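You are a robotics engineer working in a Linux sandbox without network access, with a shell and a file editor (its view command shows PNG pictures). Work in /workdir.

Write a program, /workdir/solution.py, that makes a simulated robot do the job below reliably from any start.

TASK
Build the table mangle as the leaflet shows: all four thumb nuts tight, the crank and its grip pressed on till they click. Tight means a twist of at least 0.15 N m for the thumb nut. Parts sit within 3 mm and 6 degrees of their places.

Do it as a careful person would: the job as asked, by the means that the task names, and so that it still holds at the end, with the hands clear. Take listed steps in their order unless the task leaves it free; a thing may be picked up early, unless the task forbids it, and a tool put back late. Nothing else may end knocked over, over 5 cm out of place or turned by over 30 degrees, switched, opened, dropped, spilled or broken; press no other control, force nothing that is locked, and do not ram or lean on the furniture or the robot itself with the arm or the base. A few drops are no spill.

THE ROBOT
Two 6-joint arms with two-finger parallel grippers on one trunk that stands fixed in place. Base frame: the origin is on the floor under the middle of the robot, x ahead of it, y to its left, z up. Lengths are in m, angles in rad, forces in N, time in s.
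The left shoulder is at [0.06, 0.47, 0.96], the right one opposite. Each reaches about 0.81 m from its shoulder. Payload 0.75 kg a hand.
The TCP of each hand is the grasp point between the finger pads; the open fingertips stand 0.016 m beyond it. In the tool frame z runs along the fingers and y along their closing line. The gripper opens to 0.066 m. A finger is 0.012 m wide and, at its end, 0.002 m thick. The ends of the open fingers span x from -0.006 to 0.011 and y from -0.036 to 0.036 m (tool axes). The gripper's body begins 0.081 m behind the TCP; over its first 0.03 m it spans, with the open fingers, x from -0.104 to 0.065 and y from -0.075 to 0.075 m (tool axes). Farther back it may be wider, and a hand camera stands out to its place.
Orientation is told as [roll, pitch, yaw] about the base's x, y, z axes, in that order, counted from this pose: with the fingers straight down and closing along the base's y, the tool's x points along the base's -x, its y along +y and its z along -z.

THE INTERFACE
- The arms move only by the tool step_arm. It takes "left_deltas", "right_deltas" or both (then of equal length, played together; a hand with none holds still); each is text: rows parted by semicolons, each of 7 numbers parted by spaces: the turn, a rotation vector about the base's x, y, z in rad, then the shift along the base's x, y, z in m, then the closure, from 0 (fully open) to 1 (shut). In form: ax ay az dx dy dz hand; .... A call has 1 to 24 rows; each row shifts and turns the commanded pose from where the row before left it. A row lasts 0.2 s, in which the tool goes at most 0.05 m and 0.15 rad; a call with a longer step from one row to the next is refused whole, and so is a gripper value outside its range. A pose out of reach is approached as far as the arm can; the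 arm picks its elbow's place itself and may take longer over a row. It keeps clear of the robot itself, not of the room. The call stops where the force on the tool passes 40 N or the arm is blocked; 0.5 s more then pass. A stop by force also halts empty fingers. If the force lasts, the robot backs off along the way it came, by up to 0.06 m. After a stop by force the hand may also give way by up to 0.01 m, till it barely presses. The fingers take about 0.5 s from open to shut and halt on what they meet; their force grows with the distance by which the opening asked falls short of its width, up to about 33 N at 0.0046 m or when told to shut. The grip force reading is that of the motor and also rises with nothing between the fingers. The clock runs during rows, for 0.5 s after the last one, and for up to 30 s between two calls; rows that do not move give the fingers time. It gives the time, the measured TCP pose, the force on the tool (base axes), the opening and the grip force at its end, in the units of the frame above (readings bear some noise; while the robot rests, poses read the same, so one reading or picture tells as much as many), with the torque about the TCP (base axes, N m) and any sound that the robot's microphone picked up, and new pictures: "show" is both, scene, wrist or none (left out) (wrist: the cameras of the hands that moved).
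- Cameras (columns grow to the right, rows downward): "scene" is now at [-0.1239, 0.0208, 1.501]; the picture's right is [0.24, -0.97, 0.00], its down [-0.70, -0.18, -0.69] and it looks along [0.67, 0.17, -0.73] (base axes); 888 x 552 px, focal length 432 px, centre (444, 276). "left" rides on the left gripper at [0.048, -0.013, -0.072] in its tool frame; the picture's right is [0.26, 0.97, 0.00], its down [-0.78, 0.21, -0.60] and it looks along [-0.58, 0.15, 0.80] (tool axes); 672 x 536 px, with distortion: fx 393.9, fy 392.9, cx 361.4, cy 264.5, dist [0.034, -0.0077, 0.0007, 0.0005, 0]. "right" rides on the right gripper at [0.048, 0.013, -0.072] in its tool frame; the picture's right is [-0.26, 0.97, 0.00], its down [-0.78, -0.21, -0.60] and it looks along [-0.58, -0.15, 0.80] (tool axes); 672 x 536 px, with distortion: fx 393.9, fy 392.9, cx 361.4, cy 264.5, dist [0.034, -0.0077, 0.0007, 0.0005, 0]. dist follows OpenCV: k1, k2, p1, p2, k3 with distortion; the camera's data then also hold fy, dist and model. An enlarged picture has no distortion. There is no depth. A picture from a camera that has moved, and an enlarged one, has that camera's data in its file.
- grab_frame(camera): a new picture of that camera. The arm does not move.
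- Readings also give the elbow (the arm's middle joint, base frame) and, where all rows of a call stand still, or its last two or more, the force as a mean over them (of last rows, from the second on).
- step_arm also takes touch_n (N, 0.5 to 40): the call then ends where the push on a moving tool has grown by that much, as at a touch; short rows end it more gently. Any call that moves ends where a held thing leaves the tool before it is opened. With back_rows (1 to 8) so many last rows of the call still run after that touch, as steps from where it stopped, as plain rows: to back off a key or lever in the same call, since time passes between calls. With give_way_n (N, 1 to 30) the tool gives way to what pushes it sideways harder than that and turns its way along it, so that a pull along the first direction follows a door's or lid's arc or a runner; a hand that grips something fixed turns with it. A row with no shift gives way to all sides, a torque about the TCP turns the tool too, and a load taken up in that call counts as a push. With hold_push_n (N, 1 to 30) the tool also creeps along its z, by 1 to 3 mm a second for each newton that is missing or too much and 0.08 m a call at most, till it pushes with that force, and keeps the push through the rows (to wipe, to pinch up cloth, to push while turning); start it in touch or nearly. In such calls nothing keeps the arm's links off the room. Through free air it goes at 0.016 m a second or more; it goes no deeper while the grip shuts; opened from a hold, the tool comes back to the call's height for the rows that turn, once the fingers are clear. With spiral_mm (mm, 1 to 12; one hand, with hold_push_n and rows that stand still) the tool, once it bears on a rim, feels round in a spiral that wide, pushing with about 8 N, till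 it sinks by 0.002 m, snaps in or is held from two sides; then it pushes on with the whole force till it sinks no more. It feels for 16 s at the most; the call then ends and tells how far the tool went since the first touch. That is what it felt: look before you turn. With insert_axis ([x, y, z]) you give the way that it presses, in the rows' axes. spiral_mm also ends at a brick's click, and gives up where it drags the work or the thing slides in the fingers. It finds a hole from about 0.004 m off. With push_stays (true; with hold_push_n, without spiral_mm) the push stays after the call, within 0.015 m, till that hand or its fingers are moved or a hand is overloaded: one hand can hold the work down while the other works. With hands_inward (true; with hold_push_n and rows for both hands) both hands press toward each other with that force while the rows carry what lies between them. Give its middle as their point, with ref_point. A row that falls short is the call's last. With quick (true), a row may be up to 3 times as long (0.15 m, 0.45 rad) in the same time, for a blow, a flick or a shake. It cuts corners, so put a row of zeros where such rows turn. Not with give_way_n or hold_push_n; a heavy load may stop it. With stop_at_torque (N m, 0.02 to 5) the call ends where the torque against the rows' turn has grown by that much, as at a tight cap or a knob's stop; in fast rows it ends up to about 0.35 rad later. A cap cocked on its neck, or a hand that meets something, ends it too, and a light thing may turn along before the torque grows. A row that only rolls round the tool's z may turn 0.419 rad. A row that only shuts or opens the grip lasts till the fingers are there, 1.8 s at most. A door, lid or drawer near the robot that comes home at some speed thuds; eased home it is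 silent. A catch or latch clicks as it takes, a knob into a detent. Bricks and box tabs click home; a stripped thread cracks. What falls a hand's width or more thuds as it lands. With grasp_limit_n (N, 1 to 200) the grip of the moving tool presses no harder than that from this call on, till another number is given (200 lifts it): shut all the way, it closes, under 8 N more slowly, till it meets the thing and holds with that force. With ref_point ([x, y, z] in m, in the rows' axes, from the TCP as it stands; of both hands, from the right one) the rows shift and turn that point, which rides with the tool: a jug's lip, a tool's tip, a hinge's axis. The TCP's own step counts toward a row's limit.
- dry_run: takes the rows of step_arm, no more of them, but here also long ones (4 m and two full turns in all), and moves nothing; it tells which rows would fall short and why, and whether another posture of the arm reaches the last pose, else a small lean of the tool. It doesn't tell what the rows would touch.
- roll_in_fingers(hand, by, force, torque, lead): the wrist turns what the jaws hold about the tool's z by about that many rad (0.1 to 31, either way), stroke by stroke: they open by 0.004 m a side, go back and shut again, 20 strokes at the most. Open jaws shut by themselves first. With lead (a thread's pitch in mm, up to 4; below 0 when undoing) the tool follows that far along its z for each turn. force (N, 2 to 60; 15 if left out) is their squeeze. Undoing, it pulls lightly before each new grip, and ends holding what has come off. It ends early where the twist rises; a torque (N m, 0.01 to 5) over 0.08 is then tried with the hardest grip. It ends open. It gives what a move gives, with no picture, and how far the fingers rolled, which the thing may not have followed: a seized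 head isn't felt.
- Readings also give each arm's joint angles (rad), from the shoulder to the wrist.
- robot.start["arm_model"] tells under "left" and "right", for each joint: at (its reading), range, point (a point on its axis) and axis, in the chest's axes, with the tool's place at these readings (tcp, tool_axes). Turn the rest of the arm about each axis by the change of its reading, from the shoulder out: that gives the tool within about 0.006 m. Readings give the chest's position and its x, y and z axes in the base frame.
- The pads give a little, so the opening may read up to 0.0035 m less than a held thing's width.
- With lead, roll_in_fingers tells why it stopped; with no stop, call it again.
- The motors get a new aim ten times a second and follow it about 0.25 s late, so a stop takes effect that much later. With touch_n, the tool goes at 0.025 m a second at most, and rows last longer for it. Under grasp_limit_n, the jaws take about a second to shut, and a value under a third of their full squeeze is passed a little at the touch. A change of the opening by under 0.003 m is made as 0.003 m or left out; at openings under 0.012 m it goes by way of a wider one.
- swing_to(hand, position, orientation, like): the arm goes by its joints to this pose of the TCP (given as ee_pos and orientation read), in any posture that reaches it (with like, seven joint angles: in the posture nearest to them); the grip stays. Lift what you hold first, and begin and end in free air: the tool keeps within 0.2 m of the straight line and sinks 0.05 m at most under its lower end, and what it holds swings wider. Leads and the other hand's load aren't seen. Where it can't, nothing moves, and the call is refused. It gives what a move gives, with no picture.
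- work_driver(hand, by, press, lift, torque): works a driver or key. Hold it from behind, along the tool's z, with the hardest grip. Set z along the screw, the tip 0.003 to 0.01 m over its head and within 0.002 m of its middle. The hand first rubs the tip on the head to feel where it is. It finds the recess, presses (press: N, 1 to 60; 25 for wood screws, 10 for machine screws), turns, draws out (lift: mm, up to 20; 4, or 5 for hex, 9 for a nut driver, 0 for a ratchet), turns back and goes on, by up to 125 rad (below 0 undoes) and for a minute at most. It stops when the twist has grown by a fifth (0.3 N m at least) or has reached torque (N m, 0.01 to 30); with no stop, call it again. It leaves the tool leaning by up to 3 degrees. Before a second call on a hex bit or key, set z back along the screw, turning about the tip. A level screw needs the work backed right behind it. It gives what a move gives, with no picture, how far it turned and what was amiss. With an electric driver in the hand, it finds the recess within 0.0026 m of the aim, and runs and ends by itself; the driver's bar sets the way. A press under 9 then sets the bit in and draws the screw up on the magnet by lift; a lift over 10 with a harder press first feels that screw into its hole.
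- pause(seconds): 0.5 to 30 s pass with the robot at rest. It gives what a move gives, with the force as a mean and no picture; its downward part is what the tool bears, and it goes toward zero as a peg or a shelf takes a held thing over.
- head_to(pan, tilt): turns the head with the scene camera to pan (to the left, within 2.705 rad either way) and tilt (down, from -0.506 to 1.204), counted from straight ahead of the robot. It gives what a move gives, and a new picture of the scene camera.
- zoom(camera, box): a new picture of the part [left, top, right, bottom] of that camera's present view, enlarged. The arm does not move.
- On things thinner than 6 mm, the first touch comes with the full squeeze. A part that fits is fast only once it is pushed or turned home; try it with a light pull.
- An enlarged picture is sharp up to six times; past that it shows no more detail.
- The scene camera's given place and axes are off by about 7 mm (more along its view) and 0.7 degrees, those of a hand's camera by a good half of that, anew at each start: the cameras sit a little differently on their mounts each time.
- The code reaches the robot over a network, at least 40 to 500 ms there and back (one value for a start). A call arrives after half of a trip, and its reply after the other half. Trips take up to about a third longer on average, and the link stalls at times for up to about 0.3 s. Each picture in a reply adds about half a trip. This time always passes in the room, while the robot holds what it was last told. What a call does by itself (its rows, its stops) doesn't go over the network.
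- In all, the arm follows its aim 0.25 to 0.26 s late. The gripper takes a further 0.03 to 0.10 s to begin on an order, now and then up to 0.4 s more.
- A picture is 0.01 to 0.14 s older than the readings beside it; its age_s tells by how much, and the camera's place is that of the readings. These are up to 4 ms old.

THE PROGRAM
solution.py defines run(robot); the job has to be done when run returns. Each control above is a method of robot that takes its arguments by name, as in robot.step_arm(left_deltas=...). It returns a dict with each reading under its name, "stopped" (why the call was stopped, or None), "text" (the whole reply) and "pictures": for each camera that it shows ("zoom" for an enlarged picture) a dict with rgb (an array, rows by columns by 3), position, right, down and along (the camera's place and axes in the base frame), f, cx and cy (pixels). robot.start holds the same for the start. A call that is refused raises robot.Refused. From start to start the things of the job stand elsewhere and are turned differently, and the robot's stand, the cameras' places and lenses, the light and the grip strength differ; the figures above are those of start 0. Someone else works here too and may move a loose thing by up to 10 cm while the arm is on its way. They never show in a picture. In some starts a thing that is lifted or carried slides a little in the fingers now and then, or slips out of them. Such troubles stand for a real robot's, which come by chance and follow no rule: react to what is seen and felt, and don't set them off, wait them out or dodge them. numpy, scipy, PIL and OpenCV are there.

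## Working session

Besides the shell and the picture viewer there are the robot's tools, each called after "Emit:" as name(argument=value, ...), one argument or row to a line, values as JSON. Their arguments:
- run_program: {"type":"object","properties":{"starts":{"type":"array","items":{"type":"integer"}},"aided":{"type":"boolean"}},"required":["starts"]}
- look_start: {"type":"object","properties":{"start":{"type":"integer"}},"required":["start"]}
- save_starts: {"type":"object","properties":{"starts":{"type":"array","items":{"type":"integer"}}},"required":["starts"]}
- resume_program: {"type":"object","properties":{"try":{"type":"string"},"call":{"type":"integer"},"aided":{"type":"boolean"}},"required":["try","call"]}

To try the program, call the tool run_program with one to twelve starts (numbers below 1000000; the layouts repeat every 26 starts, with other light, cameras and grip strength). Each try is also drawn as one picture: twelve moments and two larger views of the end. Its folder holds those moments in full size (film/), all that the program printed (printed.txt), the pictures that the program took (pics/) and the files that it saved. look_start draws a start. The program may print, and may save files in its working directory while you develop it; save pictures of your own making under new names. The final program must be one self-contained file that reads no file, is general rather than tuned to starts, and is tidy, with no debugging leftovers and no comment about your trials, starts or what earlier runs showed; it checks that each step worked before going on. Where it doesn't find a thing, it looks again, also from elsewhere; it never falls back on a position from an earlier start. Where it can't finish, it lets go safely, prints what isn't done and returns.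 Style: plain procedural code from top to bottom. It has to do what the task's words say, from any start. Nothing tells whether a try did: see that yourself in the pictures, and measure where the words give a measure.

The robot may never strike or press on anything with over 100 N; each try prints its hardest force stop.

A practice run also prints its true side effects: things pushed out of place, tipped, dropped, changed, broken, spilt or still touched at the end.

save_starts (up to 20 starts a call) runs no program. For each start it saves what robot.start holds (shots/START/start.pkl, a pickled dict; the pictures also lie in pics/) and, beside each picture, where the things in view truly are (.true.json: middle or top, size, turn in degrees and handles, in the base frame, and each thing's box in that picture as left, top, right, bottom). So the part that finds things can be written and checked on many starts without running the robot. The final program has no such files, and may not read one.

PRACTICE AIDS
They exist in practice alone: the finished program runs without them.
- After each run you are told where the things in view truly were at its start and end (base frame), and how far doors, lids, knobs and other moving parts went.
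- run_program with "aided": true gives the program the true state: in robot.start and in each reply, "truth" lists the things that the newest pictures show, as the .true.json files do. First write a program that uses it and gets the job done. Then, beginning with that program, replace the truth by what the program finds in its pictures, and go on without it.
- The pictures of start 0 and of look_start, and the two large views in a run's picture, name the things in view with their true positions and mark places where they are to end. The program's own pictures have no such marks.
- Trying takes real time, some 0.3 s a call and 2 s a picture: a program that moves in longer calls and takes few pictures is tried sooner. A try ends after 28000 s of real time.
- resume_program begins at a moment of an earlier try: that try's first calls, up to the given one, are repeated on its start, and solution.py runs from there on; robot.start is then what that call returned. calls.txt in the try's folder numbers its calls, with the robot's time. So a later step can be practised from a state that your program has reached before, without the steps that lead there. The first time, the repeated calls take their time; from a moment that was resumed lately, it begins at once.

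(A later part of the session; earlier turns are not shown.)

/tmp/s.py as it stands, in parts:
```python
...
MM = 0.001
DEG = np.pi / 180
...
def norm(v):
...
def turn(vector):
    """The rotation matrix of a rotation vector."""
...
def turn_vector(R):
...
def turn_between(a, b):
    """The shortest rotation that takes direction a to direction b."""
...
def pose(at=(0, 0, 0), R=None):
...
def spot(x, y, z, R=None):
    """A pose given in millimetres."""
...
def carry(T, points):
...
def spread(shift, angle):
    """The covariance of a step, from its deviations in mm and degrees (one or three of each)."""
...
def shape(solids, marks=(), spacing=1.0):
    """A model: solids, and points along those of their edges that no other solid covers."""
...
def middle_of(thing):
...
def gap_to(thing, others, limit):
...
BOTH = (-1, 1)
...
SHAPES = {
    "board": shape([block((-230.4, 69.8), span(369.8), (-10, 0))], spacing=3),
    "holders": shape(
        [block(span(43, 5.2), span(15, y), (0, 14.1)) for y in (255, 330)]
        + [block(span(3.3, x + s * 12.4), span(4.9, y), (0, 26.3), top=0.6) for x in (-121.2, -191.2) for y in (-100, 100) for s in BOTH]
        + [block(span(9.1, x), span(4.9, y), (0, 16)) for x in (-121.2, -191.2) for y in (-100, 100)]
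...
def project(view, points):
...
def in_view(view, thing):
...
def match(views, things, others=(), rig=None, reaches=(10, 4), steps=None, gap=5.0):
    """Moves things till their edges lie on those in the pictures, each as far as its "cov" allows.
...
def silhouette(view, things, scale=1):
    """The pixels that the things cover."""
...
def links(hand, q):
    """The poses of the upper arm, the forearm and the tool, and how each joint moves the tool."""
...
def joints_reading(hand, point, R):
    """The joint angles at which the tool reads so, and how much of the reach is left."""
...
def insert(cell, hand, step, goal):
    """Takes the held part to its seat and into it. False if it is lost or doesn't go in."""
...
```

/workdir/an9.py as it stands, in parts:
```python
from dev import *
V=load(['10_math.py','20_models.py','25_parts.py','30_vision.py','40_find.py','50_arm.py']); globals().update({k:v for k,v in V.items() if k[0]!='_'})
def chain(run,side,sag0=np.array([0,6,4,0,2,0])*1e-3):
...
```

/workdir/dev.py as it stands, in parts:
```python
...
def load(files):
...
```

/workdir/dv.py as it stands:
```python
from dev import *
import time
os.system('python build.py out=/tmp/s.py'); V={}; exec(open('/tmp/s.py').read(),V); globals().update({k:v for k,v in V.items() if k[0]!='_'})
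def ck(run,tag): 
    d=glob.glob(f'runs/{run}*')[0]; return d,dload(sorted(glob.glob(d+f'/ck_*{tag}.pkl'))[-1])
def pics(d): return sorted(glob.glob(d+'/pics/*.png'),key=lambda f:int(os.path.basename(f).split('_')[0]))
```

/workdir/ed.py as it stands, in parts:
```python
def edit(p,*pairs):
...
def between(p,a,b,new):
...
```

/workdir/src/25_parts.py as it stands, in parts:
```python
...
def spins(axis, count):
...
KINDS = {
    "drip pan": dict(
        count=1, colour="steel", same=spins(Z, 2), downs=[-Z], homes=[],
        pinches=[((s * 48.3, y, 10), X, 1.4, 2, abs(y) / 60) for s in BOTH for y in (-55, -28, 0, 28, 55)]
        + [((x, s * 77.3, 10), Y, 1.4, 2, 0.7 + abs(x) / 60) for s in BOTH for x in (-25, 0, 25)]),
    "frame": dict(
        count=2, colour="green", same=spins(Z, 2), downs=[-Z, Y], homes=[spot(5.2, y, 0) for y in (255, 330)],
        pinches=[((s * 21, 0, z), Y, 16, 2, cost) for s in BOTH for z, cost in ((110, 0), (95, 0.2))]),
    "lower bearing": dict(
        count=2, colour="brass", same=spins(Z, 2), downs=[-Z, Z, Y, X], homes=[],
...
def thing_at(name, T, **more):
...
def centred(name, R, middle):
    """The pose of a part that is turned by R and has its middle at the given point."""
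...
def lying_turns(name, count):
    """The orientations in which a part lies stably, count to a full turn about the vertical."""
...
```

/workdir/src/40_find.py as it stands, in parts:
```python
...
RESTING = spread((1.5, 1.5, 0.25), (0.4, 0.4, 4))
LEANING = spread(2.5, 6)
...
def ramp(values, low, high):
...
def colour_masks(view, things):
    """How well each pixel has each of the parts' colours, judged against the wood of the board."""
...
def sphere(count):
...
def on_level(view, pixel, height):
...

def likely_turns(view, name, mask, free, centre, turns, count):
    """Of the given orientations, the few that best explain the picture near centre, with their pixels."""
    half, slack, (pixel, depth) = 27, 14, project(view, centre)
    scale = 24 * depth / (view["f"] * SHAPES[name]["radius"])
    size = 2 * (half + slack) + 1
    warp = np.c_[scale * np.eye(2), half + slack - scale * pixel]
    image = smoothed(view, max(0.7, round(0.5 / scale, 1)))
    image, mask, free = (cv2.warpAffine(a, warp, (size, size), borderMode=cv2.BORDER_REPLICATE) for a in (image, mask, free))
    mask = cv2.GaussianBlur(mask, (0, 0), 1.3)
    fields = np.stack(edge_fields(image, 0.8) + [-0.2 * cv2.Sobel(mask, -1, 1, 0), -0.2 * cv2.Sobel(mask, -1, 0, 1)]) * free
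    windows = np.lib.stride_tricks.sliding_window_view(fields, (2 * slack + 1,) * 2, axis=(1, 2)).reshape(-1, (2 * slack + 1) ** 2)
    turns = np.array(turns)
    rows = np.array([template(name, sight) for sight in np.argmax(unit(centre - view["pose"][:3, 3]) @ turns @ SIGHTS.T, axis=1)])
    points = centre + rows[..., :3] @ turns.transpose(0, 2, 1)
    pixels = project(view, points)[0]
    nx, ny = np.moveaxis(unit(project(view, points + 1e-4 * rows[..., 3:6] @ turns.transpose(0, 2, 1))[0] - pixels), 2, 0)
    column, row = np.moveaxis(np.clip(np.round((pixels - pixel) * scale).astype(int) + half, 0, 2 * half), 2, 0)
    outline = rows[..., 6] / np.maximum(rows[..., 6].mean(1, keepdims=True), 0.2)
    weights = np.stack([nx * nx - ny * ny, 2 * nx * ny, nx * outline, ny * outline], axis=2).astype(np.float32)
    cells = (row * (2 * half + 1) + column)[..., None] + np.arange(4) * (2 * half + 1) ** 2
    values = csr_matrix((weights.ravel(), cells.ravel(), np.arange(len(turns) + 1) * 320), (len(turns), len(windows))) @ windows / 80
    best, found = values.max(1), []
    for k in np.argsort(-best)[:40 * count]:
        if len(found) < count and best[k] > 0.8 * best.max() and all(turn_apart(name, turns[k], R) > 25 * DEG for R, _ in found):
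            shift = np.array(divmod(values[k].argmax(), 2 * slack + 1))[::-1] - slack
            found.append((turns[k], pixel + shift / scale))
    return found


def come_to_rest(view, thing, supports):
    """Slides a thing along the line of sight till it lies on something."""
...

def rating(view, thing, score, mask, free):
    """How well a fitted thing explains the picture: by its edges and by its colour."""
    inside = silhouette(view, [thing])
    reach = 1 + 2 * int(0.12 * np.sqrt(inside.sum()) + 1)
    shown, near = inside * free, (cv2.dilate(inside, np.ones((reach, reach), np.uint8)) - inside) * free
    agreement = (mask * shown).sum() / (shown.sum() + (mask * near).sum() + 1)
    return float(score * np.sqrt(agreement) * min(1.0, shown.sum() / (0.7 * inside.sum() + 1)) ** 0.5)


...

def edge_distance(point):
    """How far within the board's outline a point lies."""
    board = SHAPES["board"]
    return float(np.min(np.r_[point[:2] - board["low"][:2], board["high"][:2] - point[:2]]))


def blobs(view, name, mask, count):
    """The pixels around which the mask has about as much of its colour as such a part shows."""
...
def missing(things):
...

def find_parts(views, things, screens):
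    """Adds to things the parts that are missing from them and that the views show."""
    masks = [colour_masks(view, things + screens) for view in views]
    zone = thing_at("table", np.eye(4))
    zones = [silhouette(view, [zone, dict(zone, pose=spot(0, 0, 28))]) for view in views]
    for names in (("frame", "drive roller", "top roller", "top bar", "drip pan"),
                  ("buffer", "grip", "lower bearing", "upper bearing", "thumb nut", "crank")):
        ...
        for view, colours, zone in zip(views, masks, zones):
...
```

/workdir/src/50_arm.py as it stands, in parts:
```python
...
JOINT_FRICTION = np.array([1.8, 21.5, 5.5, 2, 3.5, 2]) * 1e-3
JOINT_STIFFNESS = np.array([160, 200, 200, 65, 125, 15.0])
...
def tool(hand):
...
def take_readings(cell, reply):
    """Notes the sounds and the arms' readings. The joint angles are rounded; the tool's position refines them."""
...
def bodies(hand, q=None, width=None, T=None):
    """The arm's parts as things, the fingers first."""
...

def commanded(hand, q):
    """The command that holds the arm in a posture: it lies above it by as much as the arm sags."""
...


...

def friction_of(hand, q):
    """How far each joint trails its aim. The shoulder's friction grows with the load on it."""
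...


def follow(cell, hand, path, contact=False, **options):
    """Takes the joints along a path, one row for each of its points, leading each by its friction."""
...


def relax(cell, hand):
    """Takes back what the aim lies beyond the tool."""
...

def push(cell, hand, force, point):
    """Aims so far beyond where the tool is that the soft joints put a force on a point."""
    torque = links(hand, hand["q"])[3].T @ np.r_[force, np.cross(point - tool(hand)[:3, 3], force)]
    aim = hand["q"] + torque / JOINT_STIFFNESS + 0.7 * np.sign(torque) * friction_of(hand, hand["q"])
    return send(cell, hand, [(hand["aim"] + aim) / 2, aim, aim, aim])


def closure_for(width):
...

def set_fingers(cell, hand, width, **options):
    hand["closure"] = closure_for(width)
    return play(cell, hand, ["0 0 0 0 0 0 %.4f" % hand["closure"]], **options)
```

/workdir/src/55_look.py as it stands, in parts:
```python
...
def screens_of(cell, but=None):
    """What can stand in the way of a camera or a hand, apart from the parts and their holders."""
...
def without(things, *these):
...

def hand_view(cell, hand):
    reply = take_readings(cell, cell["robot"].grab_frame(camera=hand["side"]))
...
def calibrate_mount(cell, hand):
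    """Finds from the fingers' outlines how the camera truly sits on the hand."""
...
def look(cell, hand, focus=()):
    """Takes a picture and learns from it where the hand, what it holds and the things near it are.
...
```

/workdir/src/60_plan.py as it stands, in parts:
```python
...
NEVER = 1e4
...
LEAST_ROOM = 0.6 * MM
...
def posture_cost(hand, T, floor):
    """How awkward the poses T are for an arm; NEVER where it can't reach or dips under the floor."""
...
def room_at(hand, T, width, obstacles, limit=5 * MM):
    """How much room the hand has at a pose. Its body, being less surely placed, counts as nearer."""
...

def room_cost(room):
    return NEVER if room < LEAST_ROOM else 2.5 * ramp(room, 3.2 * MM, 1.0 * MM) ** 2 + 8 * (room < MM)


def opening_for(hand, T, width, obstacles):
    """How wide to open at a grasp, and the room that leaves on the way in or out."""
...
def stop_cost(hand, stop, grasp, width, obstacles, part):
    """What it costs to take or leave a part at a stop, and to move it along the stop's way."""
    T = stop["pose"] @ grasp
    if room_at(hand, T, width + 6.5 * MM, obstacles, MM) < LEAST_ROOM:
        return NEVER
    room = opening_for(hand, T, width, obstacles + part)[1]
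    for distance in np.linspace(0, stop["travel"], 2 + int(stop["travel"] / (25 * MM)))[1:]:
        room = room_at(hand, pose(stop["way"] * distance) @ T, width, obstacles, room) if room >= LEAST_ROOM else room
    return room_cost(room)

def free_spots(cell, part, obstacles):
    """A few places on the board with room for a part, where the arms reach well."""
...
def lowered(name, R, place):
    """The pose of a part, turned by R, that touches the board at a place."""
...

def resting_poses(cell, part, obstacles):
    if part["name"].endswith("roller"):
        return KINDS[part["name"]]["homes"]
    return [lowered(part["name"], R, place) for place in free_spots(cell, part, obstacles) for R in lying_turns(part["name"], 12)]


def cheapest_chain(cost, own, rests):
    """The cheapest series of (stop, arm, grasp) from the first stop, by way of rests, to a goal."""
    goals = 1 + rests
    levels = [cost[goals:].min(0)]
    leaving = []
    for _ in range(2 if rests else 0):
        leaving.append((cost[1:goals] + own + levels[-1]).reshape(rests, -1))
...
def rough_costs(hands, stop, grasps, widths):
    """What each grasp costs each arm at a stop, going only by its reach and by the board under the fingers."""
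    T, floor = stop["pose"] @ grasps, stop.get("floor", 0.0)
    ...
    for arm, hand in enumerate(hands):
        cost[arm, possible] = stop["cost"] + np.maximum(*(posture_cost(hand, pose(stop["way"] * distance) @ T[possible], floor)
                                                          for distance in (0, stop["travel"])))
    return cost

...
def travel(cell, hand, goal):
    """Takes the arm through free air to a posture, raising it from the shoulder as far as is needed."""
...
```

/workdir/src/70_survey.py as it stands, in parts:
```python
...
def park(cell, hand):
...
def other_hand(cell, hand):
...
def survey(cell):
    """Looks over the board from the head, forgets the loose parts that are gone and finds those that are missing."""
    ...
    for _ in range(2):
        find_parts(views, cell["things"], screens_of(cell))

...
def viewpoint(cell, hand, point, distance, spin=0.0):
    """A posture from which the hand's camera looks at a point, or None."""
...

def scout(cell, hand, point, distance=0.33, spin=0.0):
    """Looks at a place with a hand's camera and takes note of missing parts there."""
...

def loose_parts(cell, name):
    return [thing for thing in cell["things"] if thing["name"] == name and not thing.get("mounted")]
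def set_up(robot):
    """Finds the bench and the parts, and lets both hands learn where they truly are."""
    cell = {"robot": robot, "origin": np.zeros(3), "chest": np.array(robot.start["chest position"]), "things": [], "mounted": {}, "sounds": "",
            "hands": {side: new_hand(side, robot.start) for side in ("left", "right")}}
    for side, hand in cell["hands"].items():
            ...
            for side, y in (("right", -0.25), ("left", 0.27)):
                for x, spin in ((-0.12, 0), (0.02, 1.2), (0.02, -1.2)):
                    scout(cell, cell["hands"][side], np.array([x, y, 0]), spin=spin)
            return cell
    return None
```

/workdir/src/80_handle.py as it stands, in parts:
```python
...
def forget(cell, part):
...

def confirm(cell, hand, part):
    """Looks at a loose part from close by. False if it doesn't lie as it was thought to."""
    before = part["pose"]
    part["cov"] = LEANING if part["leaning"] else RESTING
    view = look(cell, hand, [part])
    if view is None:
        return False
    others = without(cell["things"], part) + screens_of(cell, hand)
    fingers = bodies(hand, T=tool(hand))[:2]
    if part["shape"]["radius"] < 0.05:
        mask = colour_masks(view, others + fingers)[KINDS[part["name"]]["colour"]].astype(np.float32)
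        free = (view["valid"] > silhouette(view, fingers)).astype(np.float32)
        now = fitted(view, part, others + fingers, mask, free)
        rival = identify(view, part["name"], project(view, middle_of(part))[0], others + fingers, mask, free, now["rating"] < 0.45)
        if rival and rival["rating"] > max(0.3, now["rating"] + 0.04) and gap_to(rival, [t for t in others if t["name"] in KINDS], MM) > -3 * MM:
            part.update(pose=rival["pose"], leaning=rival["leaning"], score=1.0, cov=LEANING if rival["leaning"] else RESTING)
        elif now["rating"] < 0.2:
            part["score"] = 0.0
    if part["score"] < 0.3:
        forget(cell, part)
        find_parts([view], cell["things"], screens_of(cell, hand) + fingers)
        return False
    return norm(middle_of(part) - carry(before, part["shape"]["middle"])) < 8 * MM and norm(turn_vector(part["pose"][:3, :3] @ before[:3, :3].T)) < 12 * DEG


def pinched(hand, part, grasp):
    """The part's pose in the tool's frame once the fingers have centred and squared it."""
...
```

```bash
cd /workdir; cat an10.py an7.py | head -70; cat > w24.py <<'E'
from dv import *
from scipy.spatial.transform import Rotation as Rot
L=pickle.load(open('runs/010_start1/log.pkl','rb')); d,c=ck('029_start105','s00'); cell=c['cell']
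rows=[]
for e in L:
    if 'cmd_p' not in e: continue
    h=cell['hands'][e['hand']]; s=e['hand']
    q=np.array(e[s+'_joint angles'])[[0,1,3,4,5,6]]; qc=joints_reading(h,e['cmd_p']-cell['origin'],e['cmd_R'])[0]
    J=links(h,q)[3]; w=np.r_[e[s+'_contact_force'],e[s+'_wrist_torque']]; tau=J.T@w
    reach=norm((links(h,q)[1][:3,3]-h['shoulder'])[:2])
    rows.append(np.r_[(qc-q)*1000,tau,reach,q])
R=np.array(rows); np.set_printoptions(precision=2); print(len(R))
for j in range(6):
    A=np.c_[R[:,6+j],np.ones(len(R)),R[:,12]]; x=np.linalg.lstsq(A,R[:,j],rcond=None)[0]; print(j,x,'K',1000/x[0],'sd',R[:,j].std(),'res',(A@x-R[:,j]).std(),'step res',np.median(np.abs(np.diff(A@x-R[:,j]))))
print(R[::max(1,len(R)//25),:13])
E
python w24.py
```

```text
from an9 import *
from scipy.optimize import least_squares
D=[]
for run in ('012_start2','013_start1','013_start2','013_start4'):
    for m in pickle.load(open(f'runs/{run}/moves.pkl','rb')):
        if np.abs(m['path'][-1]-m['q']).max()>.3 and not m['contact'] and m['call']>3 and not(run=='013_start4' and m['call']==378): D.append(m)
def sag(h,q,p,held):
    u,f,T,J=links(h,q); w=(f[:3,3]-u[:3,3]); r=norm(w[:2]); 
    mid=T[:3,3]-0.1*T[:3,2]; ax=J[3:].T
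    # torque of the hand's weight about each joint
    tq=np.array([np.cross(mid-o,-Z)@a for o,a in zip([u[:3,3],u[:3,3],u[:3,3]+u[:3,2]*UPPER_ARM,f[:3,3],f[:3,3],f[:3,3]],ax)])
    return -1e-3*np.array([0,p[0]+p[3]*(tq[1]-.45),p[1]+p[4]*(tq[2]-.27),p[6]*tq[3],p[2]+p[5]*tq[4],0])
def res(p,show=False):
    R=[]
    for m in D:
        h={'sign':-1 if m['side']=='left' else 1,'shoulder':np.zeros(3),'error':np.zeros(18)}; fk=lambda q:links(h,q)[2]
        C=fk(m['aim']+sag(h,m['aim'],p,m['held'])); A,B=fk(m['aim']),fk(m['path'][-1])
        C=pose(C[:3,3]+B[:3,3]-A[:3,3],B[:3,:3]@A[:3,:3].T@C[:3,:3])
        q=joints_for(h,C)[0]-sag(h,m['path'][-1],p,m['held']); R.append(m['end']-q)
    return np.array(R)*1000
print(len(D),'raw',res(np.zeros(7)).std(0))
r=least_squares(lambda p:res(np.r_[p,0,0,0,0]).ravel(),[10,10,10],loss='soft_l1',f_scale=8); print(r.x,res(np.r_[r.x,0,0,0,0]).std(0))
r=least_squares(lambda p:res(p).ravel(),[10,10,10,0,0,0,0],loss='soft_l1',f_scale=8); print(r.x,res(r.x).std(0),res(r.x).mean(0))
from dev import *
sys.path.insert(0,'src'); from kin0 import *
L=pickle.load(open('runs/010_start1/log.pkl','rb'))
W,H=260,200; im=Image.new('RGB',(6*W,2*H),'white'); d=ImageDraw.Draw(im)
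for hi,h in enumerate(('left','right')):
    E=[];T=[];G=[];g=-1;last=None
    for e in L:
        if e['tag']=='go' and last!='go': g+=1
        last=e['tag']
        if 'qs' not in e: continue
        q=q6(e,h); J=fk(h,q,True)[2]; T.append(-J.T@np.r_[e[h+'_contact_force'],e[h+'_wrist_torque']]); E.append(e['qs'][h][-1]-q); G.append(g)
    E,T,G=np.array(E),np.array(T),np.array(G)
    for j in range(6):
        A=np.c_[E[:,j],np.eye(3)[G]]; c=np.linalg.lstsq(A,T[:,j],rcond=None)[0]; r=T[:,j]-A@c
        print(h,j,'K %.1f'%c[0],'off',c[1:],'res Nm %.3f'%r.std(),'res mrad %.1f'%(1000*r.std()/abs(c[0])),'T rng',np.percentile(T[:,j],[5,95]))
        sx=np.abs(E[:,j]).max(); sy=np.abs(T[:,j]).max()
        d.text((j*W+2,hi*H),f'{j} e{sx*1000:.0f} T{sy:.2f}',fill='black'); d.line((j*W,hi*H+H/2,j*W+W,hi*H+H/2),fill='gray'); d.line((j*W+W/2,hi*H,j*W+W/2,hi*H+H),fill='gray')
        for a,b,k in zip(E[:,j],T[:,j],G):
            x,y=j*W+W/2+a/sx*W*.45,hi*H+H/2-b/sy*H*.45; d.ellipse((x-2,y-2,x+2,y+2),fill=('red','green','blue')[k])
im.save('pics/m.png')
8
0 [  0.45  20.78 -42.91] K 2237.577552163281 sd 7.852686941132146 res 6.883168051591039 step res 12.971620575838891
1 [  2.95 -35.14  61.37] K 338.97514579268216 sd 11.220251074746788 res 9.251161346894998 step res 8.71007473830377
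2 [ -1.4   13.88 -23.67] K -715.7284066696702 sd 8.743214745163908 res 4.703553581145911 step res 5.804467143217241
3 [ -1.67 -30.22  61.36] K -597.0430008528191 sd 12.565044409233252 res 11.448588525305418 step res 13.40859736039794
4 [ -1.21 -36.38  66.31] K -823.4072455503647 sd 14.716327651371529 res 13.981767903465633 step res 8.667376789848806
5 [-38.09  25.73 -38.65] K -26.256933869477045 sd 10.225329163635942 res 9.190679700133794 step res 11.698409337333212
[[ 16.79  -5.13  18.49 -19.   -26.76  16.73   0.3   -0.1   -4.01   0.19  -2.06  -0.02   0.25]
 [  0.3  -15.36  11.78  -2.   -15.83   3.23  -0.5   -0.08  -4.14  -0.27  -2.29  -0.02   0.3 ]
 [ 13.32   5.64  -3.65 -25.5  -15.95  22.97  -0.38   1.84   5.95  -0.02   4.24   0.02   0.46]
 [ -2.1    0.13  -2.42   9.17  -6.73  -0.69  -1.85   1.46   5.37   0.24   3.64   0.03   0.46]
 [ -7.94 -17.78   5.76   9.     1.6   -0.74   0.34   0.02  -4.97   0.24  -4.09   0.     0.43]
 [ 10.55 -32.96  19.5  -21.76 -41.09  27.72  -0.69   0.71  -3.73   0.41  -1.84  -0.05   0.29]
 [  8.65 -15.56  -2.14 -14.     6.29  18.65   0.35   1.97   1.65   0.32  -0.88  -0.06   0.25]
 [  7.78 -14.25  10.71  -9.18  -2.34  10.34   1.19  -0.19  -4.95  -0.63  -2.77   0.12   0.32]]
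```

```bash
cd /workdir; python an7.py; sed -n 1,93p src/exp.py | head -100
```

```text
left 0 K 60.5 off [-1.2  -0.47  0.17] res Nm 0.254 res mrad 4.2 T rng [-0.43  0.53]
left 1 K 92.9 off [-0.92  0.72 -0.19] res Nm 1.368 res mrad 14.7 T rng [-3.26  2.33]
left 2 K 282.6 off [-3.58 -0.87 -0.53] res Nm 2.132 res mrad 7.5 T rng [-4.71  4.48]
left 3 K 26.7 off [ 0.53  0.71 -0.17] res Nm 0.187 res mrad 7.0 T rng [-0.31  0.37]
left 4 K 64.2 off [1.84 1.13 0.53] res Nm 1.547 res mrad 24.1 T rng [-2.74  2.94]
left 5 K 5.7 off [-0.12 -0.09  0.03] res Nm 0.048 res mrad 8.4 T rng [-0.08  0.09]
right 0 K 55.8 off [ 0.07  0.48 -0.39] res Nm 0.544 res mrad 9.8 T rng [-1.08  1.01]
right 1 K 93.0 off [-0.6   0.76  0.89] res Nm 1.183 res mrad 12.7 T rng [-3.15  2.16]
right 2 K 236.5 off [ 0.03  0.35 -2.64] res Nm 1.967 res mrad 8.3 T rng [-3.98  4.08]
right 3 K 13.9 off [ 0.04 -0.22  0.19] res Nm 0.352 res mrad 25.3 T rng [-0.62  0.55]
right 4 K 67.3 off [0.49 0.14 2.42] res Nm 1.369 res mrad 20.3 T rng [-2.32  2.72]
right 5 K 4.7 off [ 0.    0.03 -0.06] res Nm 0.051 res mrad 10.9 T rng [-0.08  0.1 ]
import numpy as np
from scipy.spatial.transform import Rotation as Rot
R0=np.diag([-1.,1.,-1.])
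UP,OFF,FORE,HAND=0.30585,0.19595,0.3,0.2
def rx(a): c,s=np.cos(a),np.sin(a); return np.array([[1,0,0],[0,c,-s],[0,s,c]])
def ry(a): c,s=np.cos(a),np.sin(a); return np.array([[c,0,s],[0,1,0],[-s,0,c]])
def rz(a): c,s=np.cos(a),np.sin(a); return np.array([[c,-s,0],[s,c,0],[0,0,1]])
SH={'left':np.array([.06,.47,.96]),'right':np.array([.06,-.47,.96])}
SG={'left':-1,'right':1}
def fk(h,q,full=False):
    s=SG[h]; R1=rz(s*q[0]); e=SH[h]+R1@ry(q[1]+OFF)@[0,0,UP]
    R3=R1@ry(q[1]+q[2]); w=e+R3[:,2]*FORE
    R4=R3@rz(s*q[3]); R5=R4@ry(q[4]); R6=R5@rz(s*q[5]); p=w+R6[:,2]*HAND
    if not full: return p,R6
    ax=np.array([[0,0,s],R1[:,1],R1[:,1],s*R3[:,2],R4[:,1],s*R5[:,2]]); pt=np.array([SH[h],SH[h],e,w,w,w])
    return p,R6,np.vstack([np.cross(ax,p-pt).T,ax.T])
def ikn(h,p,R,q):
    q=np.array(q,float)
    for i in range(30):
        p1,R1,J=fk(h,q,True); e=np.r_[p-p1,Rot.from_matrix(R@R1.T).as_rotvec()]
        q+=np.linalg.solve(J.T@J+1e-8*np.eye(6),J.T@e)
    return q
def q6(r,h): return np.array(r[h+'_joint angles'])[[0,1,3,4,5,6]]
def rd(r,h): return np.array(r[h+'_ee_pos']), Rot.from_euler('xyz', r[h+'_orientation']).as_matrix() @ R0
LIM=np.array([[-3.05,3.05],[-1.81,1.22],[0.2,3.1],[-3.05,3.05],[-1.83,2.19],[-3.05,3.05]])
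def ik(h,p,R):
    s=SG[h]; w=p-R[:,2]*HAND-SH[h]; az=np.arctan2(w[1],w[0]); r=np.hypot(w[0],w[1]); d=np.linalg.norm(w)
    c=(d*d-UP*UP-FORE*FORE)/(2*UP*FORE)
    if abs(c)>0.985: return None
    e=np.arccos(c); q1=np.arctan2(r,w[2])-np.arctan2(FORE*np.sin(e),UP+FORE*c)-OFF; q2=e+OFF
    M=(rz(az)@ry(q1+q2)).T@R
    q=np.array([s*az,q1,q2,s*np.arctan2(M[1,2],M[0,2]),np.arccos(np.clip(M[2,2],-1,1)),s*np.arctan2(M[2,1],-M[2,0])])
    return q if np.all((q>LIM[:,0])&(q<LIM[:,1])) else None
import numpy as np, pickle, time, os
from scipy.spatial.transform import Rotation as Rot
R0 = np.diag([-1., 1., -1.])
LOG = []
def rd(r, h):
    return np.array(r[h+'_ee_pos']), Rot.from_euler('xyz', r[h+'_orientation']).as_matrix() @ R0
class Arm:
    def __init__(s, robot, h):
        s.robot, s.h = robot, h
        s.p, s.R = rd(robot.start, h); s.g = 0.
    def go(s, p=None, R=None, g=None, n=None, still=0, tag='', **kw):
        p = s.p if p is None else np.array(p, float); R = s.R if R is None else R
        if g is not None: s.g = g
        w = Rot.from_matrix(R @ s.R.T).as_rotvec(); d = p - s.p
        N = n or max(1, int(np.ceil(max(np.linalg.norm(d)/0.03, np.linalg.norm(w)/0.12))))
        rows = ["%.6f %.6f %.6f %.6f %.6f %.6f %.4f" % (*(w/N), *(d/N), s.g)]*N + ["0 0 0 0 0 0 %.4f" % s.g]*still
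        while rows:
            k = dict(kw)
            if len(rows) > 24: k.pop('show', None)
            t = time.time()
            r = s.robot.step_arm(**{s.h+'_deltas': ";".join(rows[:24])}, **k); rows = rows[24:]
            if r['stopped']: print(tag, 'STOPPED', r['stopped']); break
        s.p, s.R = p, R
        log(r, tag, hand=s.h, cmd_p=p, cmd_R=R, g=s.g, real=time.time()-t)
        return r
def log(r, tag, **kw):
    e = {k: v for k, v in r.items() if k != 'pictures'}
    e['pics'] = {c: {a: b for a, b in p.items() if a != 'rgb'} for c, p in r.get('pictures', {}).items()}
    e.update(tag=tag, **kw); LOG.append(e)
def save():
    pickle.dump(LOG, open('log.pkl', 'wb'))
def ori(yaw=0, tilt=0, az=0):
    """fingers lean by tilt toward azimuth az; yaw about vertical (degrees)"""
    a = np.radians(az)
    return Rot.from_rotvec(np.radians(tilt)*np.array([np.sin(a), -np.cos(a), 0])).as_matrix() @ Rot.from_euler('z', yaw, degrees=True).as_matrix() @ R0
CAMP={'left':np.array([.048,-.013,-.072]),'right':np.array([.048,.013,-.072])}
CAMA={'left':np.array([-.58,.15,.8]),'right':np.array([-.58,-.15,.8])}
def goq(A,q,**kw):
    q0=ik(A.h,A.p,A.R); n=max(1,int(np.ceil(np.max(np.abs(q-q0)*[2,2,2,1.5,1.5,1]))/0.12*1.0))
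    P=[fk(A.h,q0+(q-q0)*t) for t in np.linspace(0,1,51)]
    n=int(1+50*max(max(np.linalg.norm(a[0]-b[0])/.04,np.linalg.norm(Rot.from_matrix(a[1]@b[1].T).as_rotvec())/.13) for a,b in zip(P,P[1:])))
    rows=[]
    for i in range(1,n+1):
        p,R=fk(A.h,q0+(q-q0)*i/n)
        rows.append("%.6f %.6f %.6f %.6f %.6f %.6f %.4f"%(*Rot.from_matrix(R@A.R.T).as_rotvec(),*(p-A.p),A.g)); A.p,A.R=p,R
    tag=kw.pop('tag','')
    while rows:
        k=dict(kw)
        if len(rows)>24: k.pop('show',None)
        r=A.robot.step_arm(**{A.h+'_deltas':";".join(rows[:24])},**k); rows=rows[24:]
        if r['stopped']: print('STOP',tag,r['stopped'])
    log(r,tag,hand=A.h,cmd_p=A.p,cmd_R=A.R,cmd_q=q,g=A.g)
    return r
def view(A,T,R,D=0.33,zoom=4,tag='',full=False):
    p=np.array(T)-D*R@CAMA[A.h]-R@CAMP[A.h]; q=ik(A.h,p,R)
    if q is None or p[2]<0.94: print('skip',tag); return
    r=goq(A,q,tag=tag,**({'show':'wrist'} if full else {}))
    if zoom:
        w,hh=336/zoom,268/zoom
        r=A.robot.zoom(camera=A.h,box=[int(361-w),int(264-hh),int(361+w),int(264+hh)]); log(r,'zoom '+tag)
```

View /workdir/pics/m.png

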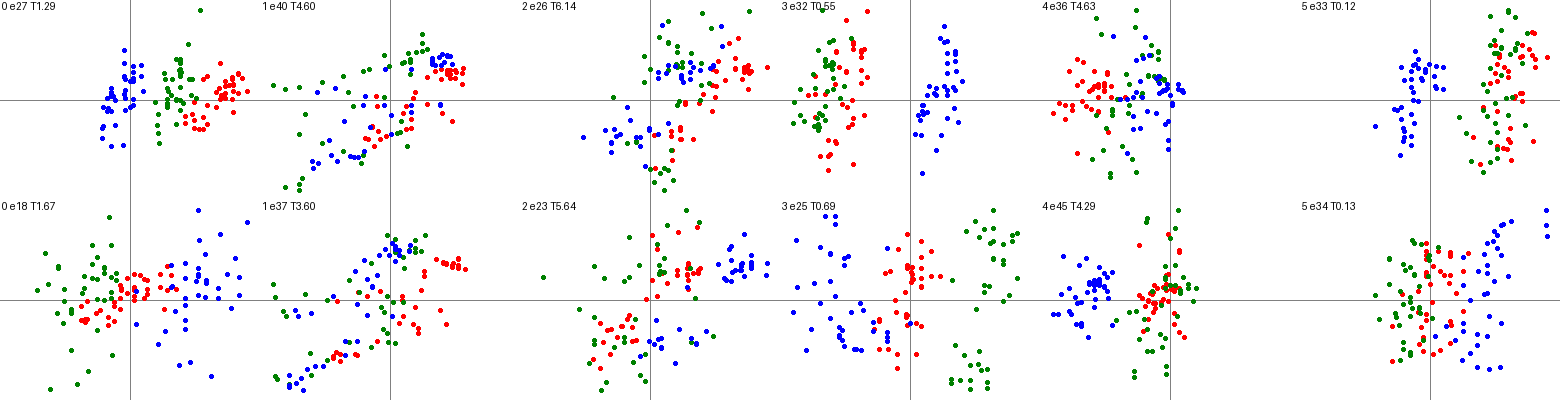

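```bash
cd /workdir; cat > /tmp/e1.py <<'E'
import sys; sys.path.insert(0,'/workdir')
from ed import *
between('50_arm.py','def commanded(hand, q):','def friction_of(', '''def sag_of(hand, q):
    """How far the joints come to rest beyond their command, by the arm's own weight."""
    return np.array([0, 0.053 * norm((links(hand, q)[1][:3, 3] - hand["shoulder"])[:2]), 0.005, 0, 0, 0])


def steps_between(hand, a, b, pace):
    """The turns and shifts of the command that take the arm from one posture to another, each short enough for a row."""
    for count in range(1 + int(np.abs(b - a).sum() / 0.4 / pace), 400):
        poses = [links(hand, q - sag_of(hand, q))[2] for q in np.linspace(a, b, count + 1)]
        steps = [np.r_[turn_vector(B[:3, :3] @ A[:3, :3].T), B[:3, 3] - A[:3, 3]] for A, B in zip(poses, poses[1:])]
        if all(norm(step[:3]) < 0.14 * pace and norm(step[3:]) < 0.044 * pace for step in steps):
            break
    return steps


def send(cell, hand, aims, closures=None, **options):
    """Plays one row for each aim (joint angles), or several rows where the step is too long for one."""
    rows = []
    for aim, closure in zip(aims, closures or [hand["closure"]] * len(aims)):
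        rows += [" ".join("%.7f" % v for v in (*step, closure)) for step in steps_between(hand, hand["aim"], aim, 3.1 if options.get("quick") else 1.0)]
        hand["aim"], hand["closure"] = aim.copy(), closure
    return play(cell, hand, rows, **options)


def play(cell, hand, rows, **options):
    """Plays rows in as few calls as it takes. A stop sets the command on the tool, so it is then raised by the sag again."""
    calls = -(-len(rows) // 24)
    for k in range(calls):
        part = rows[k * len(rows) // calls:(k + 1) * len(rows) // calls]
        reply = take_readings(cell, cell["robot"].step_arm(**{hand["side"] + "_deltas": "; ".join(part)}, **options))
        if reply["stopped"]:
            hand["aim"] = hand["q"] + sag_of(hand, hand["q"])
            break
    return reply


''')
between('50_arm.py','def follow(cell','def relax(', '''def follow(cell, hand, path, contact=False, again=2):
    """Takes the joints along a path, one row for each of its points, leading each by its friction.

    In free air, a move that ends far off its mark is made up for.
    """
    start, aims, way = hand["q"], [], np.zeros(6)
    for before, q in zip([start] + list(path), path):
        way = np.where(np.abs(q - before) > 2e-5, np.sign(q - before), way)
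        aims.append(q + way * friction_of(hand, q))
    reply = send(cell, hand, aims + [aims[-1]] * 2 + [path[-1]])
    if reply["stopped"]:
        relax(cell, hand)
    elif not contact:
        short = (path[-1] - hand["q"]) * way
        stuck = (np.abs(hand["q"] - start) < 1e-3) & (short > 1e-3)
        if np.abs(path[-1] - start).max() < 0.25:
            reversed_ = way * hand["way"] < 0
            hand["friction"] = np.clip(hand["friction"] + 0.08 * reversed_ * np.clip(short, -0.012, 0.012), 0.6 * JOINT_FRICTION, 1.8 * JOINT_FRICTION)
        hand["aim"] = np.where(way != 0, hand["q"] - way * stuck * 0.15 * hand["friction"], hand["aim"])
        hand["way"] = np.where(way != 0, way, hand["way"])
        if again and norm(links(hand, path[-1])[2][:3, 3] - hand["read"][:3, 3]) > 14 * MM:
            return follow(cell, hand, np.linspace(hand["q"], path[-1], 4)[1:], again=again - 1)
    return reply


''')
edit('50_arm.py',('''def push(cell, hand, force, point):
    """Aims so far beyond where the tool is that the soft joints put a force on a point."""
    torque = links(hand, hand["q"])[3].T @ np.r_[force, np.cross(point - tool(hand)[:3, 3], force)]
    aim = hand["q"] + torque / JOINT_STIFFNESS + 0.7 * np.sign(torque) * friction_of(hand, hand["q"])
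    return send(cell, hand, [(hand["aim"] + aim) / 2, aim, aim, aim])
''','''def push(cell, hand, force, point):
    """Aims so far beyond where the tool is that the soft joints put a force on a point. False if the call was stopped."""
    torque = links(hand, hand["q"])[3].T @ np.r_[force, np.cross(point - tool(hand)[:3, 3], force)]
    aim = hand["q"] + torque / JOINT_STIFFNESS + 0.7 * np.clip(torque / JOINT_STIFFNESS / 0.01, -1, 1) * friction_of(hand, hand["q"])
    return not send(cell, hand, [(hand["aim"] + aim) / 2, aim, aim, aim])["stopped"]
'''),
('''def set_fingers(cell, hand, width, **options):
    hand["closure"] = closure_for(width)
    return play(cell, hand, ["0 0 0 0 0 0 %.4f" % hand["closure"]], **options)''','''def set_fingers(cell, hand, width):
    hand["closure"] = closure_for(width)
    return play(cell, hand, ["0 0 0 0 0 0 %.4f" % hand["closure"]])'''))

edit('25_parts.py',('''pinches=[((s * 48.3, y, 10), X, 1.4, 2, abs(y) / 60) for s in BOTH for y in (-55, -28, 0, 28, 55)]
        + [((x, s * 77.3, 10), Y, 1.4, 2, 0.7 + abs(x) / 60) for s in BOTH for x in (-25, 0, 25)]),''',
'''pinches=[((s * 48.3, y, 11), X, 1.4, 2, abs(y) / 60) for s in BOTH for y in (-55, -28, 0, 28, 55)]
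        + [((x, s * 77.3, 11), Y, 1.4, 2, 0.7 + abs(x) / 60) for s in BOTH for x in (-25, 0, 25)]),'''),
('''pinches=[((s * 21, 0, z), Y, 16, 2, cost) for s in BOTH for z, cost in ((110, 0), (95, 0.2))]),''',
'''pinches=[((s * 21, 0, z), Y, 16, 2, cost) for s in BOTH for z, cost in ((110, 0), (95, 0.2))]
        + [((s * 22.3, 0, 85), X, 27.4, 3, 5) for s in BOTH]),'''))

between('60_plan.py','def resting_poses(','def cheapest_chain(','''def resting_poses(cell, part, obstacles):
    """Where a part can be put down for a while: where it lay, on the board, in its rack, or the pan across the racked rollers."""
    name, rests = part["name"], [part["lay"]] if "lay" in part and gap_to(dict(part, pose=pose(2 * MM * Z) @ part["lay"]), obstacles, MM) > 0 else []
    racked = [t for t in obstacles if t["name"].endswith("roller") and norm(t["pose"][:3, 3] - KINDS[t["name"]]["homes"][0][:3, 3]) < 8 * MM]
    if name == "drip pan" and len(racked) == 2:
        rests += [spot(-156.2, y, 44, turn(yaw * DEG * Z)) for y in (-25, 0) for yaw in (0, 90, 180, 270)]
    if name.endswith("roller"):
        return rests + KINDS[name]["homes"]
    return rests + [lowered(name, R, place) for place in free_spots(cell, part, obstacles) for R in lying_turns(name, 12)]


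''')
edit('60_plan.py',('''        cost[arm, possible] = stop["cost"] + np.maximum(*(posture_cost(hand, pose(stop["way"] * distance) @ T[possible], floor)
                                                          for distance in (0, stop["travel"])))
''','''        blind = ramp(T[possible, :3, :3] @ hand["mount"][:3, 2] @ stop["way"], -0.35, 0.35) * (abs(stop["way"][2]) < 0.5)
        cost[arm, possible] = stop["cost"] + 3 * blind + np.maximum(*(posture_cost(hand, pose(stop["way"] * distance) @ T[possible], floor)
                                                                      for distance in (0, stop["travel"])))
'''),
('''    """What each grasp costs each arm at a stop, going only by its reach and by the board under the fingers."""''',
'''    """What each grasp costs each arm at a stop, going only by its reach, the board under the fingers and where its camera looks."""'''),
('''    if room_at(hand, T, width + 6.5 * MM, obstacles, MM) < LEAST_ROOM:
        return NEVER
''','''    if room_at(hand, T, width + 6.5 * MM, obstacles, MM) < LEAST_ROOM * (1 if part else 0.1):
        return NEVER
'''),
('''        room = room_at(hand, pose(stop["way"] * distance) @ T, width, obstacles, room) if room >= LEAST_ROOM else room
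    return room_cost(room)''','''        room = room_at(hand, pose(stop["way"] * distance) @ T, width, obstacles, room) if room > 0 else room
    return NEVER if room < LEAST_ROOM * (1 if part else 0.1) else 2.5 * ramp(room, 3.2 * MM, MM) ** 2 + 8 * (room < MM)'''),
('''def room_cost(room):
    return NEVER if room < LEAST_ROOM else 2.5 * ramp(room, 3.2 * MM, 1.0 * MM) ** 2 + 8 * (room < MM)


''',''),
('''    """What it costs to take or leave a part at a stop, and to move it along the stop's way."""''',
'''    """What it costs to take or leave a part at a stop, and to move it along the stop's way. Less room will do for one that is already held."""'''))

# finder
between('40_find.py','def rating(view','def edge_distance(','''def with_masks(view, things):
    """The view with its colour masks, and with the masks of where a loose part may show and where nothing else explains it."""
    things = things + view.get("screens", [])
    solid_things, zone = [t for t in things if t["name"] not in ("board", "table")], thing_at("table", np.eye(4))
    free = view["valid"] > silhouette(view, [t for t in solid_things if t["name"] not in ("holders", "leaflet", "drip pan")])
    unexplained = silhouette(view, [zone, dict(zone, pose=spot(0, 0, 28))]) * view["valid"] > cv2.dilate(silhouette(view, solid_things), np.ones((5, 5), np.uint8))
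    colours = {colour: mask.astype(np.float32) for colour, mask in colour_masks(view, things).items()}
    return dict(view, colours=colours, free=free.astype(np.float32), unexplained=unexplained)


def colour_fit(view, thing):
    """How well a thing's outline holds its colour, and what share of it shows."""
    inside, mask = silhouette(view, [thing]), view["colours"][KINDS[thing["name"]]["colour"]]
    reach = 1 + 2 * int(0.12 * np.sqrt(inside.sum()) + 1)
    shown, near = inside * view["free"], (cv2.dilate(inside, np.ones((reach, reach), np.uint8)) - inside) * view["free"]
    return (mask * shown).sum() / (shown.sum() + (mask * near).sum() + 1), min(1.0, shown.sum() / (0.7 * inside.sum() + 1))


def fitted(views, thing, things):
    """The thing matched to the views, with a rating of how well it explains them by its edges and by its colour."""
    reach = int(thing["shape"]["radius"] * 0.15 * views[0]["f"] / max(project(views[0], middle_of(thing))[1], 0.05))
    fit = match(views, [thing], things, None, (max(5, reach), 6, 4), gap=3.0)
    agreement, shown = np.array([colour_fit(view, fit["things"][0]) for view in views]).T
    return dict(fit["things"][0], rating=float(fit["score"] * np.sqrt(agreement @ shown / (shown.sum() + 1e-6) * shown.max())) - 0.03 * thing["leaning"])


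def identify(view, name, pixel, things, thorough=True):
    """The poses of a part of this kind that best explain the picture around a pixel, the best first."""
    kind, found = KINDS[name], []
    centre = on_level(view, pixel, min(SHAPES[name]["high"] - SHAPES[name]["low"]) / 2)
    for R, at in likely_turns(view, name, centre, lying_turns(name, 48), 4):
        thing = thing_at(name, centred(name, R, on_level(view, at, centre[2])), cov=spread((3, 3, 0.25), (0.4, 0.4, 8)), leaning=False)
        found.append(fitted([view], come_to_rest(view, thing, things), things))
    best = max(found, key=lambda thing: thing["rating"], default={"rating": 0})
    crowd = [t for t in things if t["name"] not in ("board", "table")]
    may_lean = found and (abs(edge_distance(centre)) < SHAPES[name]["radius"] or gap_to(best, crowd, 2 * MM) < 2 * MM)
    if best["rating"] > 0.12 and (may_lean or thorough and best["rating"] < 0.4):
        turns = ([turn_between(kind["axis"], axis) for axis in sphere(400)] if "axis" in kind else
                 [yaw @ turn_between(down, -Z) for down in sphere(150) for yaw in spins(Z, 24)])
        for R, at in likely_turns(view, name, centre, turns, 5):
            thing = thing_at(name, centred(name, R, on_level(view, at, centre[2])), cov=spread(2, 10), leaning=True)
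            for _ in range(2):
                thing = fitted([view], come_to_rest(view, thing, things), things)
            found.append(thing)
    return sorted(found, key=lambda thing: -thing["rating"])


''')
edit('40_find.py',('def likely_turns(view, name, mask, free, centre, turns, count):','def likely_turns(view, name, centre, turns, count):'),
('for a in (image, mask, free))','\n                         for a in (image, view["colours"][KINDS[name]["colour"]], view["free"]))'.replace('\n                         for','for')),)
edit('40_find.py',('borderMode=cv2.BORDER_REPLICATE) for a in (image, view','borderMode=cv2.BORDER_REPLICATE)\n                         for a in (image, view'))
between('40_find.py','def find_parts(',None,'''def candidates(view, name, things, count):
    """Poses in which a view may show parts of a kind: in their holders or, failing that, wherever their colour shows."""
    homes = [thing_at(name, home, cov=spread((1, 1, 0.25), (0.4, 0.4, 1.5)), leaning=False, at_home=True) for home in KINDS[name]["homes"]]
    found = [fitted([view], thing, [t for t in things if t["name"] != "holders"]) for thing in homes
             if np.all(np.abs(project(view, middle_of(thing))[0] / view["valid"].shape[::-1] - 0.5) < 0.49)]
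    if sum(thing["rating"] > 0.33 for thing in found) < count:
        for pixel in blobs(view, name, view["colours"][KINDS[name]["colour"]] * view["unexplained"], count + 3):
            found += identify(view, name, pixel, things + view.get("screens", []), SHAPES[name]["radius"] < 0.05)[:3]
    return [thing for thing in found if thing["rating"] > 0.18]


def find_parts(cell, views, screens, only=tuple(KINDS)):
    """Adds the parts that are missing and that the views show. Each pose has to fit all views that show its place."""
    things = cell["things"]
    for names in (("frame", "drive roller", "top roller", "top bar", "drip pan"),
                  ("buffer", "grip", "lower bearing", "upper bearing", "thumb nut", "crank")):
        found, names, new = [], [name for name in names if name in missing(things) and name in only], []
        masked = [with_masks(view, things + screens) for view in views] if names else []
        for view, name in product(masked, names):
            for thing in candidates(view, name, things + screens, missing(things).count(name)):
                others = [other for other in masked if norm((other["pose"] - view["pose"])[:3, 3]) > 0.02 and in_view(other, thing)]
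                if others:
                    thing = fitted([view] + others, dict(thing, cov=spread(6, 8) if thing["leaning"] else RESTING), things + screens)
                found.append(dict(thing, rating=thing["rating"] * (1.2 if thing.get("at_home") else 1), cov=LEANING if thing["leaning"] else RESTING))
        for thing in sorted(found, key=lambda thing: -thing["rating"]):
            refuted = any(name == thing["name"] and norm(point - middle_of(thing)) < 0.025 for name, point in cell["blanks"])
            if thing["rating"] > (0.45 if refuted else 0.25) and thing["name"] in missing(things) \\
                    and gap_to(thing, [t for t in things if t["name"] in KINDS], MM) > -3 * MM \\
                    and all(norm(middle_of(thing) - middle_of(other)) > 15 * MM for other in new):
                new.append(thing)
                things.append(thing)
''')

# survey
edit('70_survey.py',('''        find_parts(views, cell["things"], screens_of(cell))''','''        find_parts(cell, views, screens_of(cell))'''),
('"mounted": {}, "sounds": "",\n            "hands"','"mounted": {}, "sounds": "",\n            "blanks": [], "hands"'),
('''                for x, spin in ((-0.12, 0), (0.02, 1.2), (0.02, -1.2)):
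                    scout(cell, cell["hands"][side], np.array([x, y, 0]), spin=spin)
''','''                views = [scout(cell, cell["hands"][side], np.array([x, y, 0]), 0.33, spin) for x, spin in ((-0.12, 0), (0.02, 1.2), (0.02, -1.2))]
                find_parts(cell, list(filter(None, views)), screens_of(cell)[:3])
'''))
between('70_survey.py','def scout(','def loose_parts(','''def scout(cell, hand, point, distance, spin):
    """A view of a place from a hand's camera, or None."""
    q = viewpoint(cell, hand, point, distance, spin)
    if q is None:
        return None
    park(cell, other_hand(cell, hand))
    travel(cell, hand, q)
    hand["calibrated"] = hand.get("calibrated") or calibrate_mount(cell, hand)
    view = look(cell, hand)
    return view and dict(view, screens=screens_of(cell, hand)[3:] + fixed_fingers(hand))


def views_round(cell, point, distance):
    """Views of a place from three sides, by the nearer hand."""
    hand = min(cell["hands"].values(), key=lambda hand: norm(point - hand["shoulder"]))
    return list(filter(None, [scout(cell, hand, point, distance, spin) for spin in (1.3, 0, -1.3)]))


def search_bench(cell, name):
    """Looks for a part from the head, then with the hands all over the bench."""
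    survey(cell)
    for x, y in ((60, 300), (60, -300), (-150, 290), (-150, -290), (0, 0), (-170, 0), (190, 300), (190, -300)):
        if not loose_parts(cell, name):
            find_parts(cell, views_round(cell, np.array([x, y, 0]) * MM, 0.3), screens_of(cell)[:3], [name])


def study(cell, part):
    """Finds anew, from close by and from several sides, what lies where a doubtful part was thought to be."""
    name, point = part["name"], middle_of(part)
    views = views_round(cell, point, 0.16 + 1.5 * part["shape"]["radius"])
    forget(cell, part)
    known = loose_parts(cell, name)
    find_parts(cell, views, screens_of(cell)[:3], [name])
    near = [thing for thing in without(loose_parts(cell, name), *known) if norm(middle_of(thing) - point) < 0.04]
    for thing in near:
        thing.update(studied=True, failed=part.get("failed", []))
    if not near and views:
        cell["blanks"].append((name, point))
    elif not views:
        cell["things"].append(dict(part, studied=True))


''')
edit('55_look.py',('def hand_view(cell, hand):','''def fixed_fingers(hand):
    return [dict(body, rides=False) for body in bodies(hand, T=tool(hand))[:2]]


def hand_view(cell, hand):'''))
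between('80_handle.py','def confirm(','def pinched(','''def confirm(cell, hand, part):
    """Looks at a loose part from close by. False if it doesn't lie as it was thought to."""
    before = part["pose"]
    part["cov"] = LEANING if part["leaning"] else RESTING
    view = look(cell, hand, [part])
    if view is None:
        return False
    screens = screens_of(cell, hand) + fixed_fingers(hand)
    if part["shape"]["radius"] < 0.05:
        others = without(cell["things"], part) + screens
        view = with_masks(view, others)
        rating = fitted([view], part, others)["rating"]
        for rival in identify(view, part["name"], project(view, middle_of(part))[0], others, rating < 0.45)[:1]:
            if rival["rating"] > max(0.3, rating + (0.12 if part.get("studied") else 0.04)) and gap_to(rival, [t for t in others if t["name"] in KINDS], MM) > -3 * MM:
                part.update(pose=rival["pose"], leaning=rival["leaning"], cov=LEANING if rival["leaning"] else RESTING, score=1.0, studied=False)
                rating = rival["rating"]
        part.update(rating=rating, score=part["score"] * (rating > 0.2))
    if part["score"] < 0.3:
        forget(cell, part)
        find_parts(cell, [view], screens)
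        return False
    return norm(middle_of(part) - carry(before, part["shape"]["middle"])) < 8 * MM and norm(turn_vector(part["pose"][:3, :3] @ before[:3, :3].T)) < 12 * DEG


''')
E
python /tmp/e1.py && grep -n "view, name, centre, turns" -A9 src/40_find.py | head -14; grep -n "travel(\|follow(\|\*\*options" src/[0-9]*.py | cut -c1-170
```

```text
56:def likely_turns(view, name, centre, turns, count):
57-    """Of the given orientations, the few that best explain the picture near centre, with their pixels."""
58-    half, slack, (pixel, depth) = 27, 14, project(view, centre)
59-    scale = 24 * depth / (view["f"] * SHAPES[name]["radius"])
60-    size = 2 * (half + slack) + 1
61-    warp = np.c_[scale * np.eye(2), half + slack - scale * pixel]
62-    image = smoothed(view, max(0.7, round(0.5 / scale, 1)))
63-    image, mask, free = (cv2.warpAffine(a, warp, (size, size), borderMode=cv2.BORDER_REPLICATE)
64-                         for a in (image, view["colours"][KINDS[name]["colour"]], view["free"]))
65-    mask = cv2.GaussianBlur(mask, (0, 0), 1.3)
--
140:        for R, at in likely_turns(view, name, centre, turns, 5):
141-            thing = thing_at(name, centred(name, R, on_level(view, at, centre[2])), cov=spread(2, 10), leaning=True)
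142-            for _ in range(2):
src/50_arm.py:164:def send(cell, hand, aims, closures=None, **options):
src/50_arm.py:170:    return play(cell, hand, rows, **options)
src/50_arm.py:173:def play(cell, hand, rows, **options):
src/50_arm.py:178:        reply = take_readings(cell, cell["robot"].step_arm(**{hand["side"] + "_deltas": "; ".join(part)}, **options))
src/50_arm.py:192:def follow(cell, hand, path, contact=False, again=2):
src/50_arm.py:213:            return follow(cell, hand, np.linspace(hand["q"], path[-1], 4)[1:], again=again - 1)
src/50_arm.py:222:def trace(cell, hand, poses, **options):
src/50_arm.py:230:    return follow(cell, hand, path, **options) if path else None
src/50_arm.py:233:def glide(cell, hand, goal, pace=8 * MM, pivot=None, **options):
src/50_arm.py:239:    return trace(cell, hand, [nudge(step * k / count, pivot) @ T for k in range(1, count + 1)], **options)
src/50_arm.py:264:        follow(cell, hand, [hand["q"] + best[1]])
src/60_plan.py:251:def travel(cell, hand, goal):
src/60_plan.py:271:    return not follow(cell, hand, best[1] or [goal])["stopped"]
src/70_survey.py:11:        travel(cell, hand, PARKED[hand["side"]])
src/70_survey.py:110:    travel(cell, hand, q)
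src/70_survey.py:156:        follow(cell, hand, joint_line(hand, hand["q"], raised) + joint_line(hand, raised, PARKED[side]))
src/80_handle.py:68:        if q is None or not travel(cell, hand, q):
src/80_handle.py:137:    if q is None or not travel(cell, hand, q) or not still_held(cell, hand):
src/85_mount.py:166:    if q is None or not travel(cell, hand, q) or not still_held(cell, hand, guides):
```

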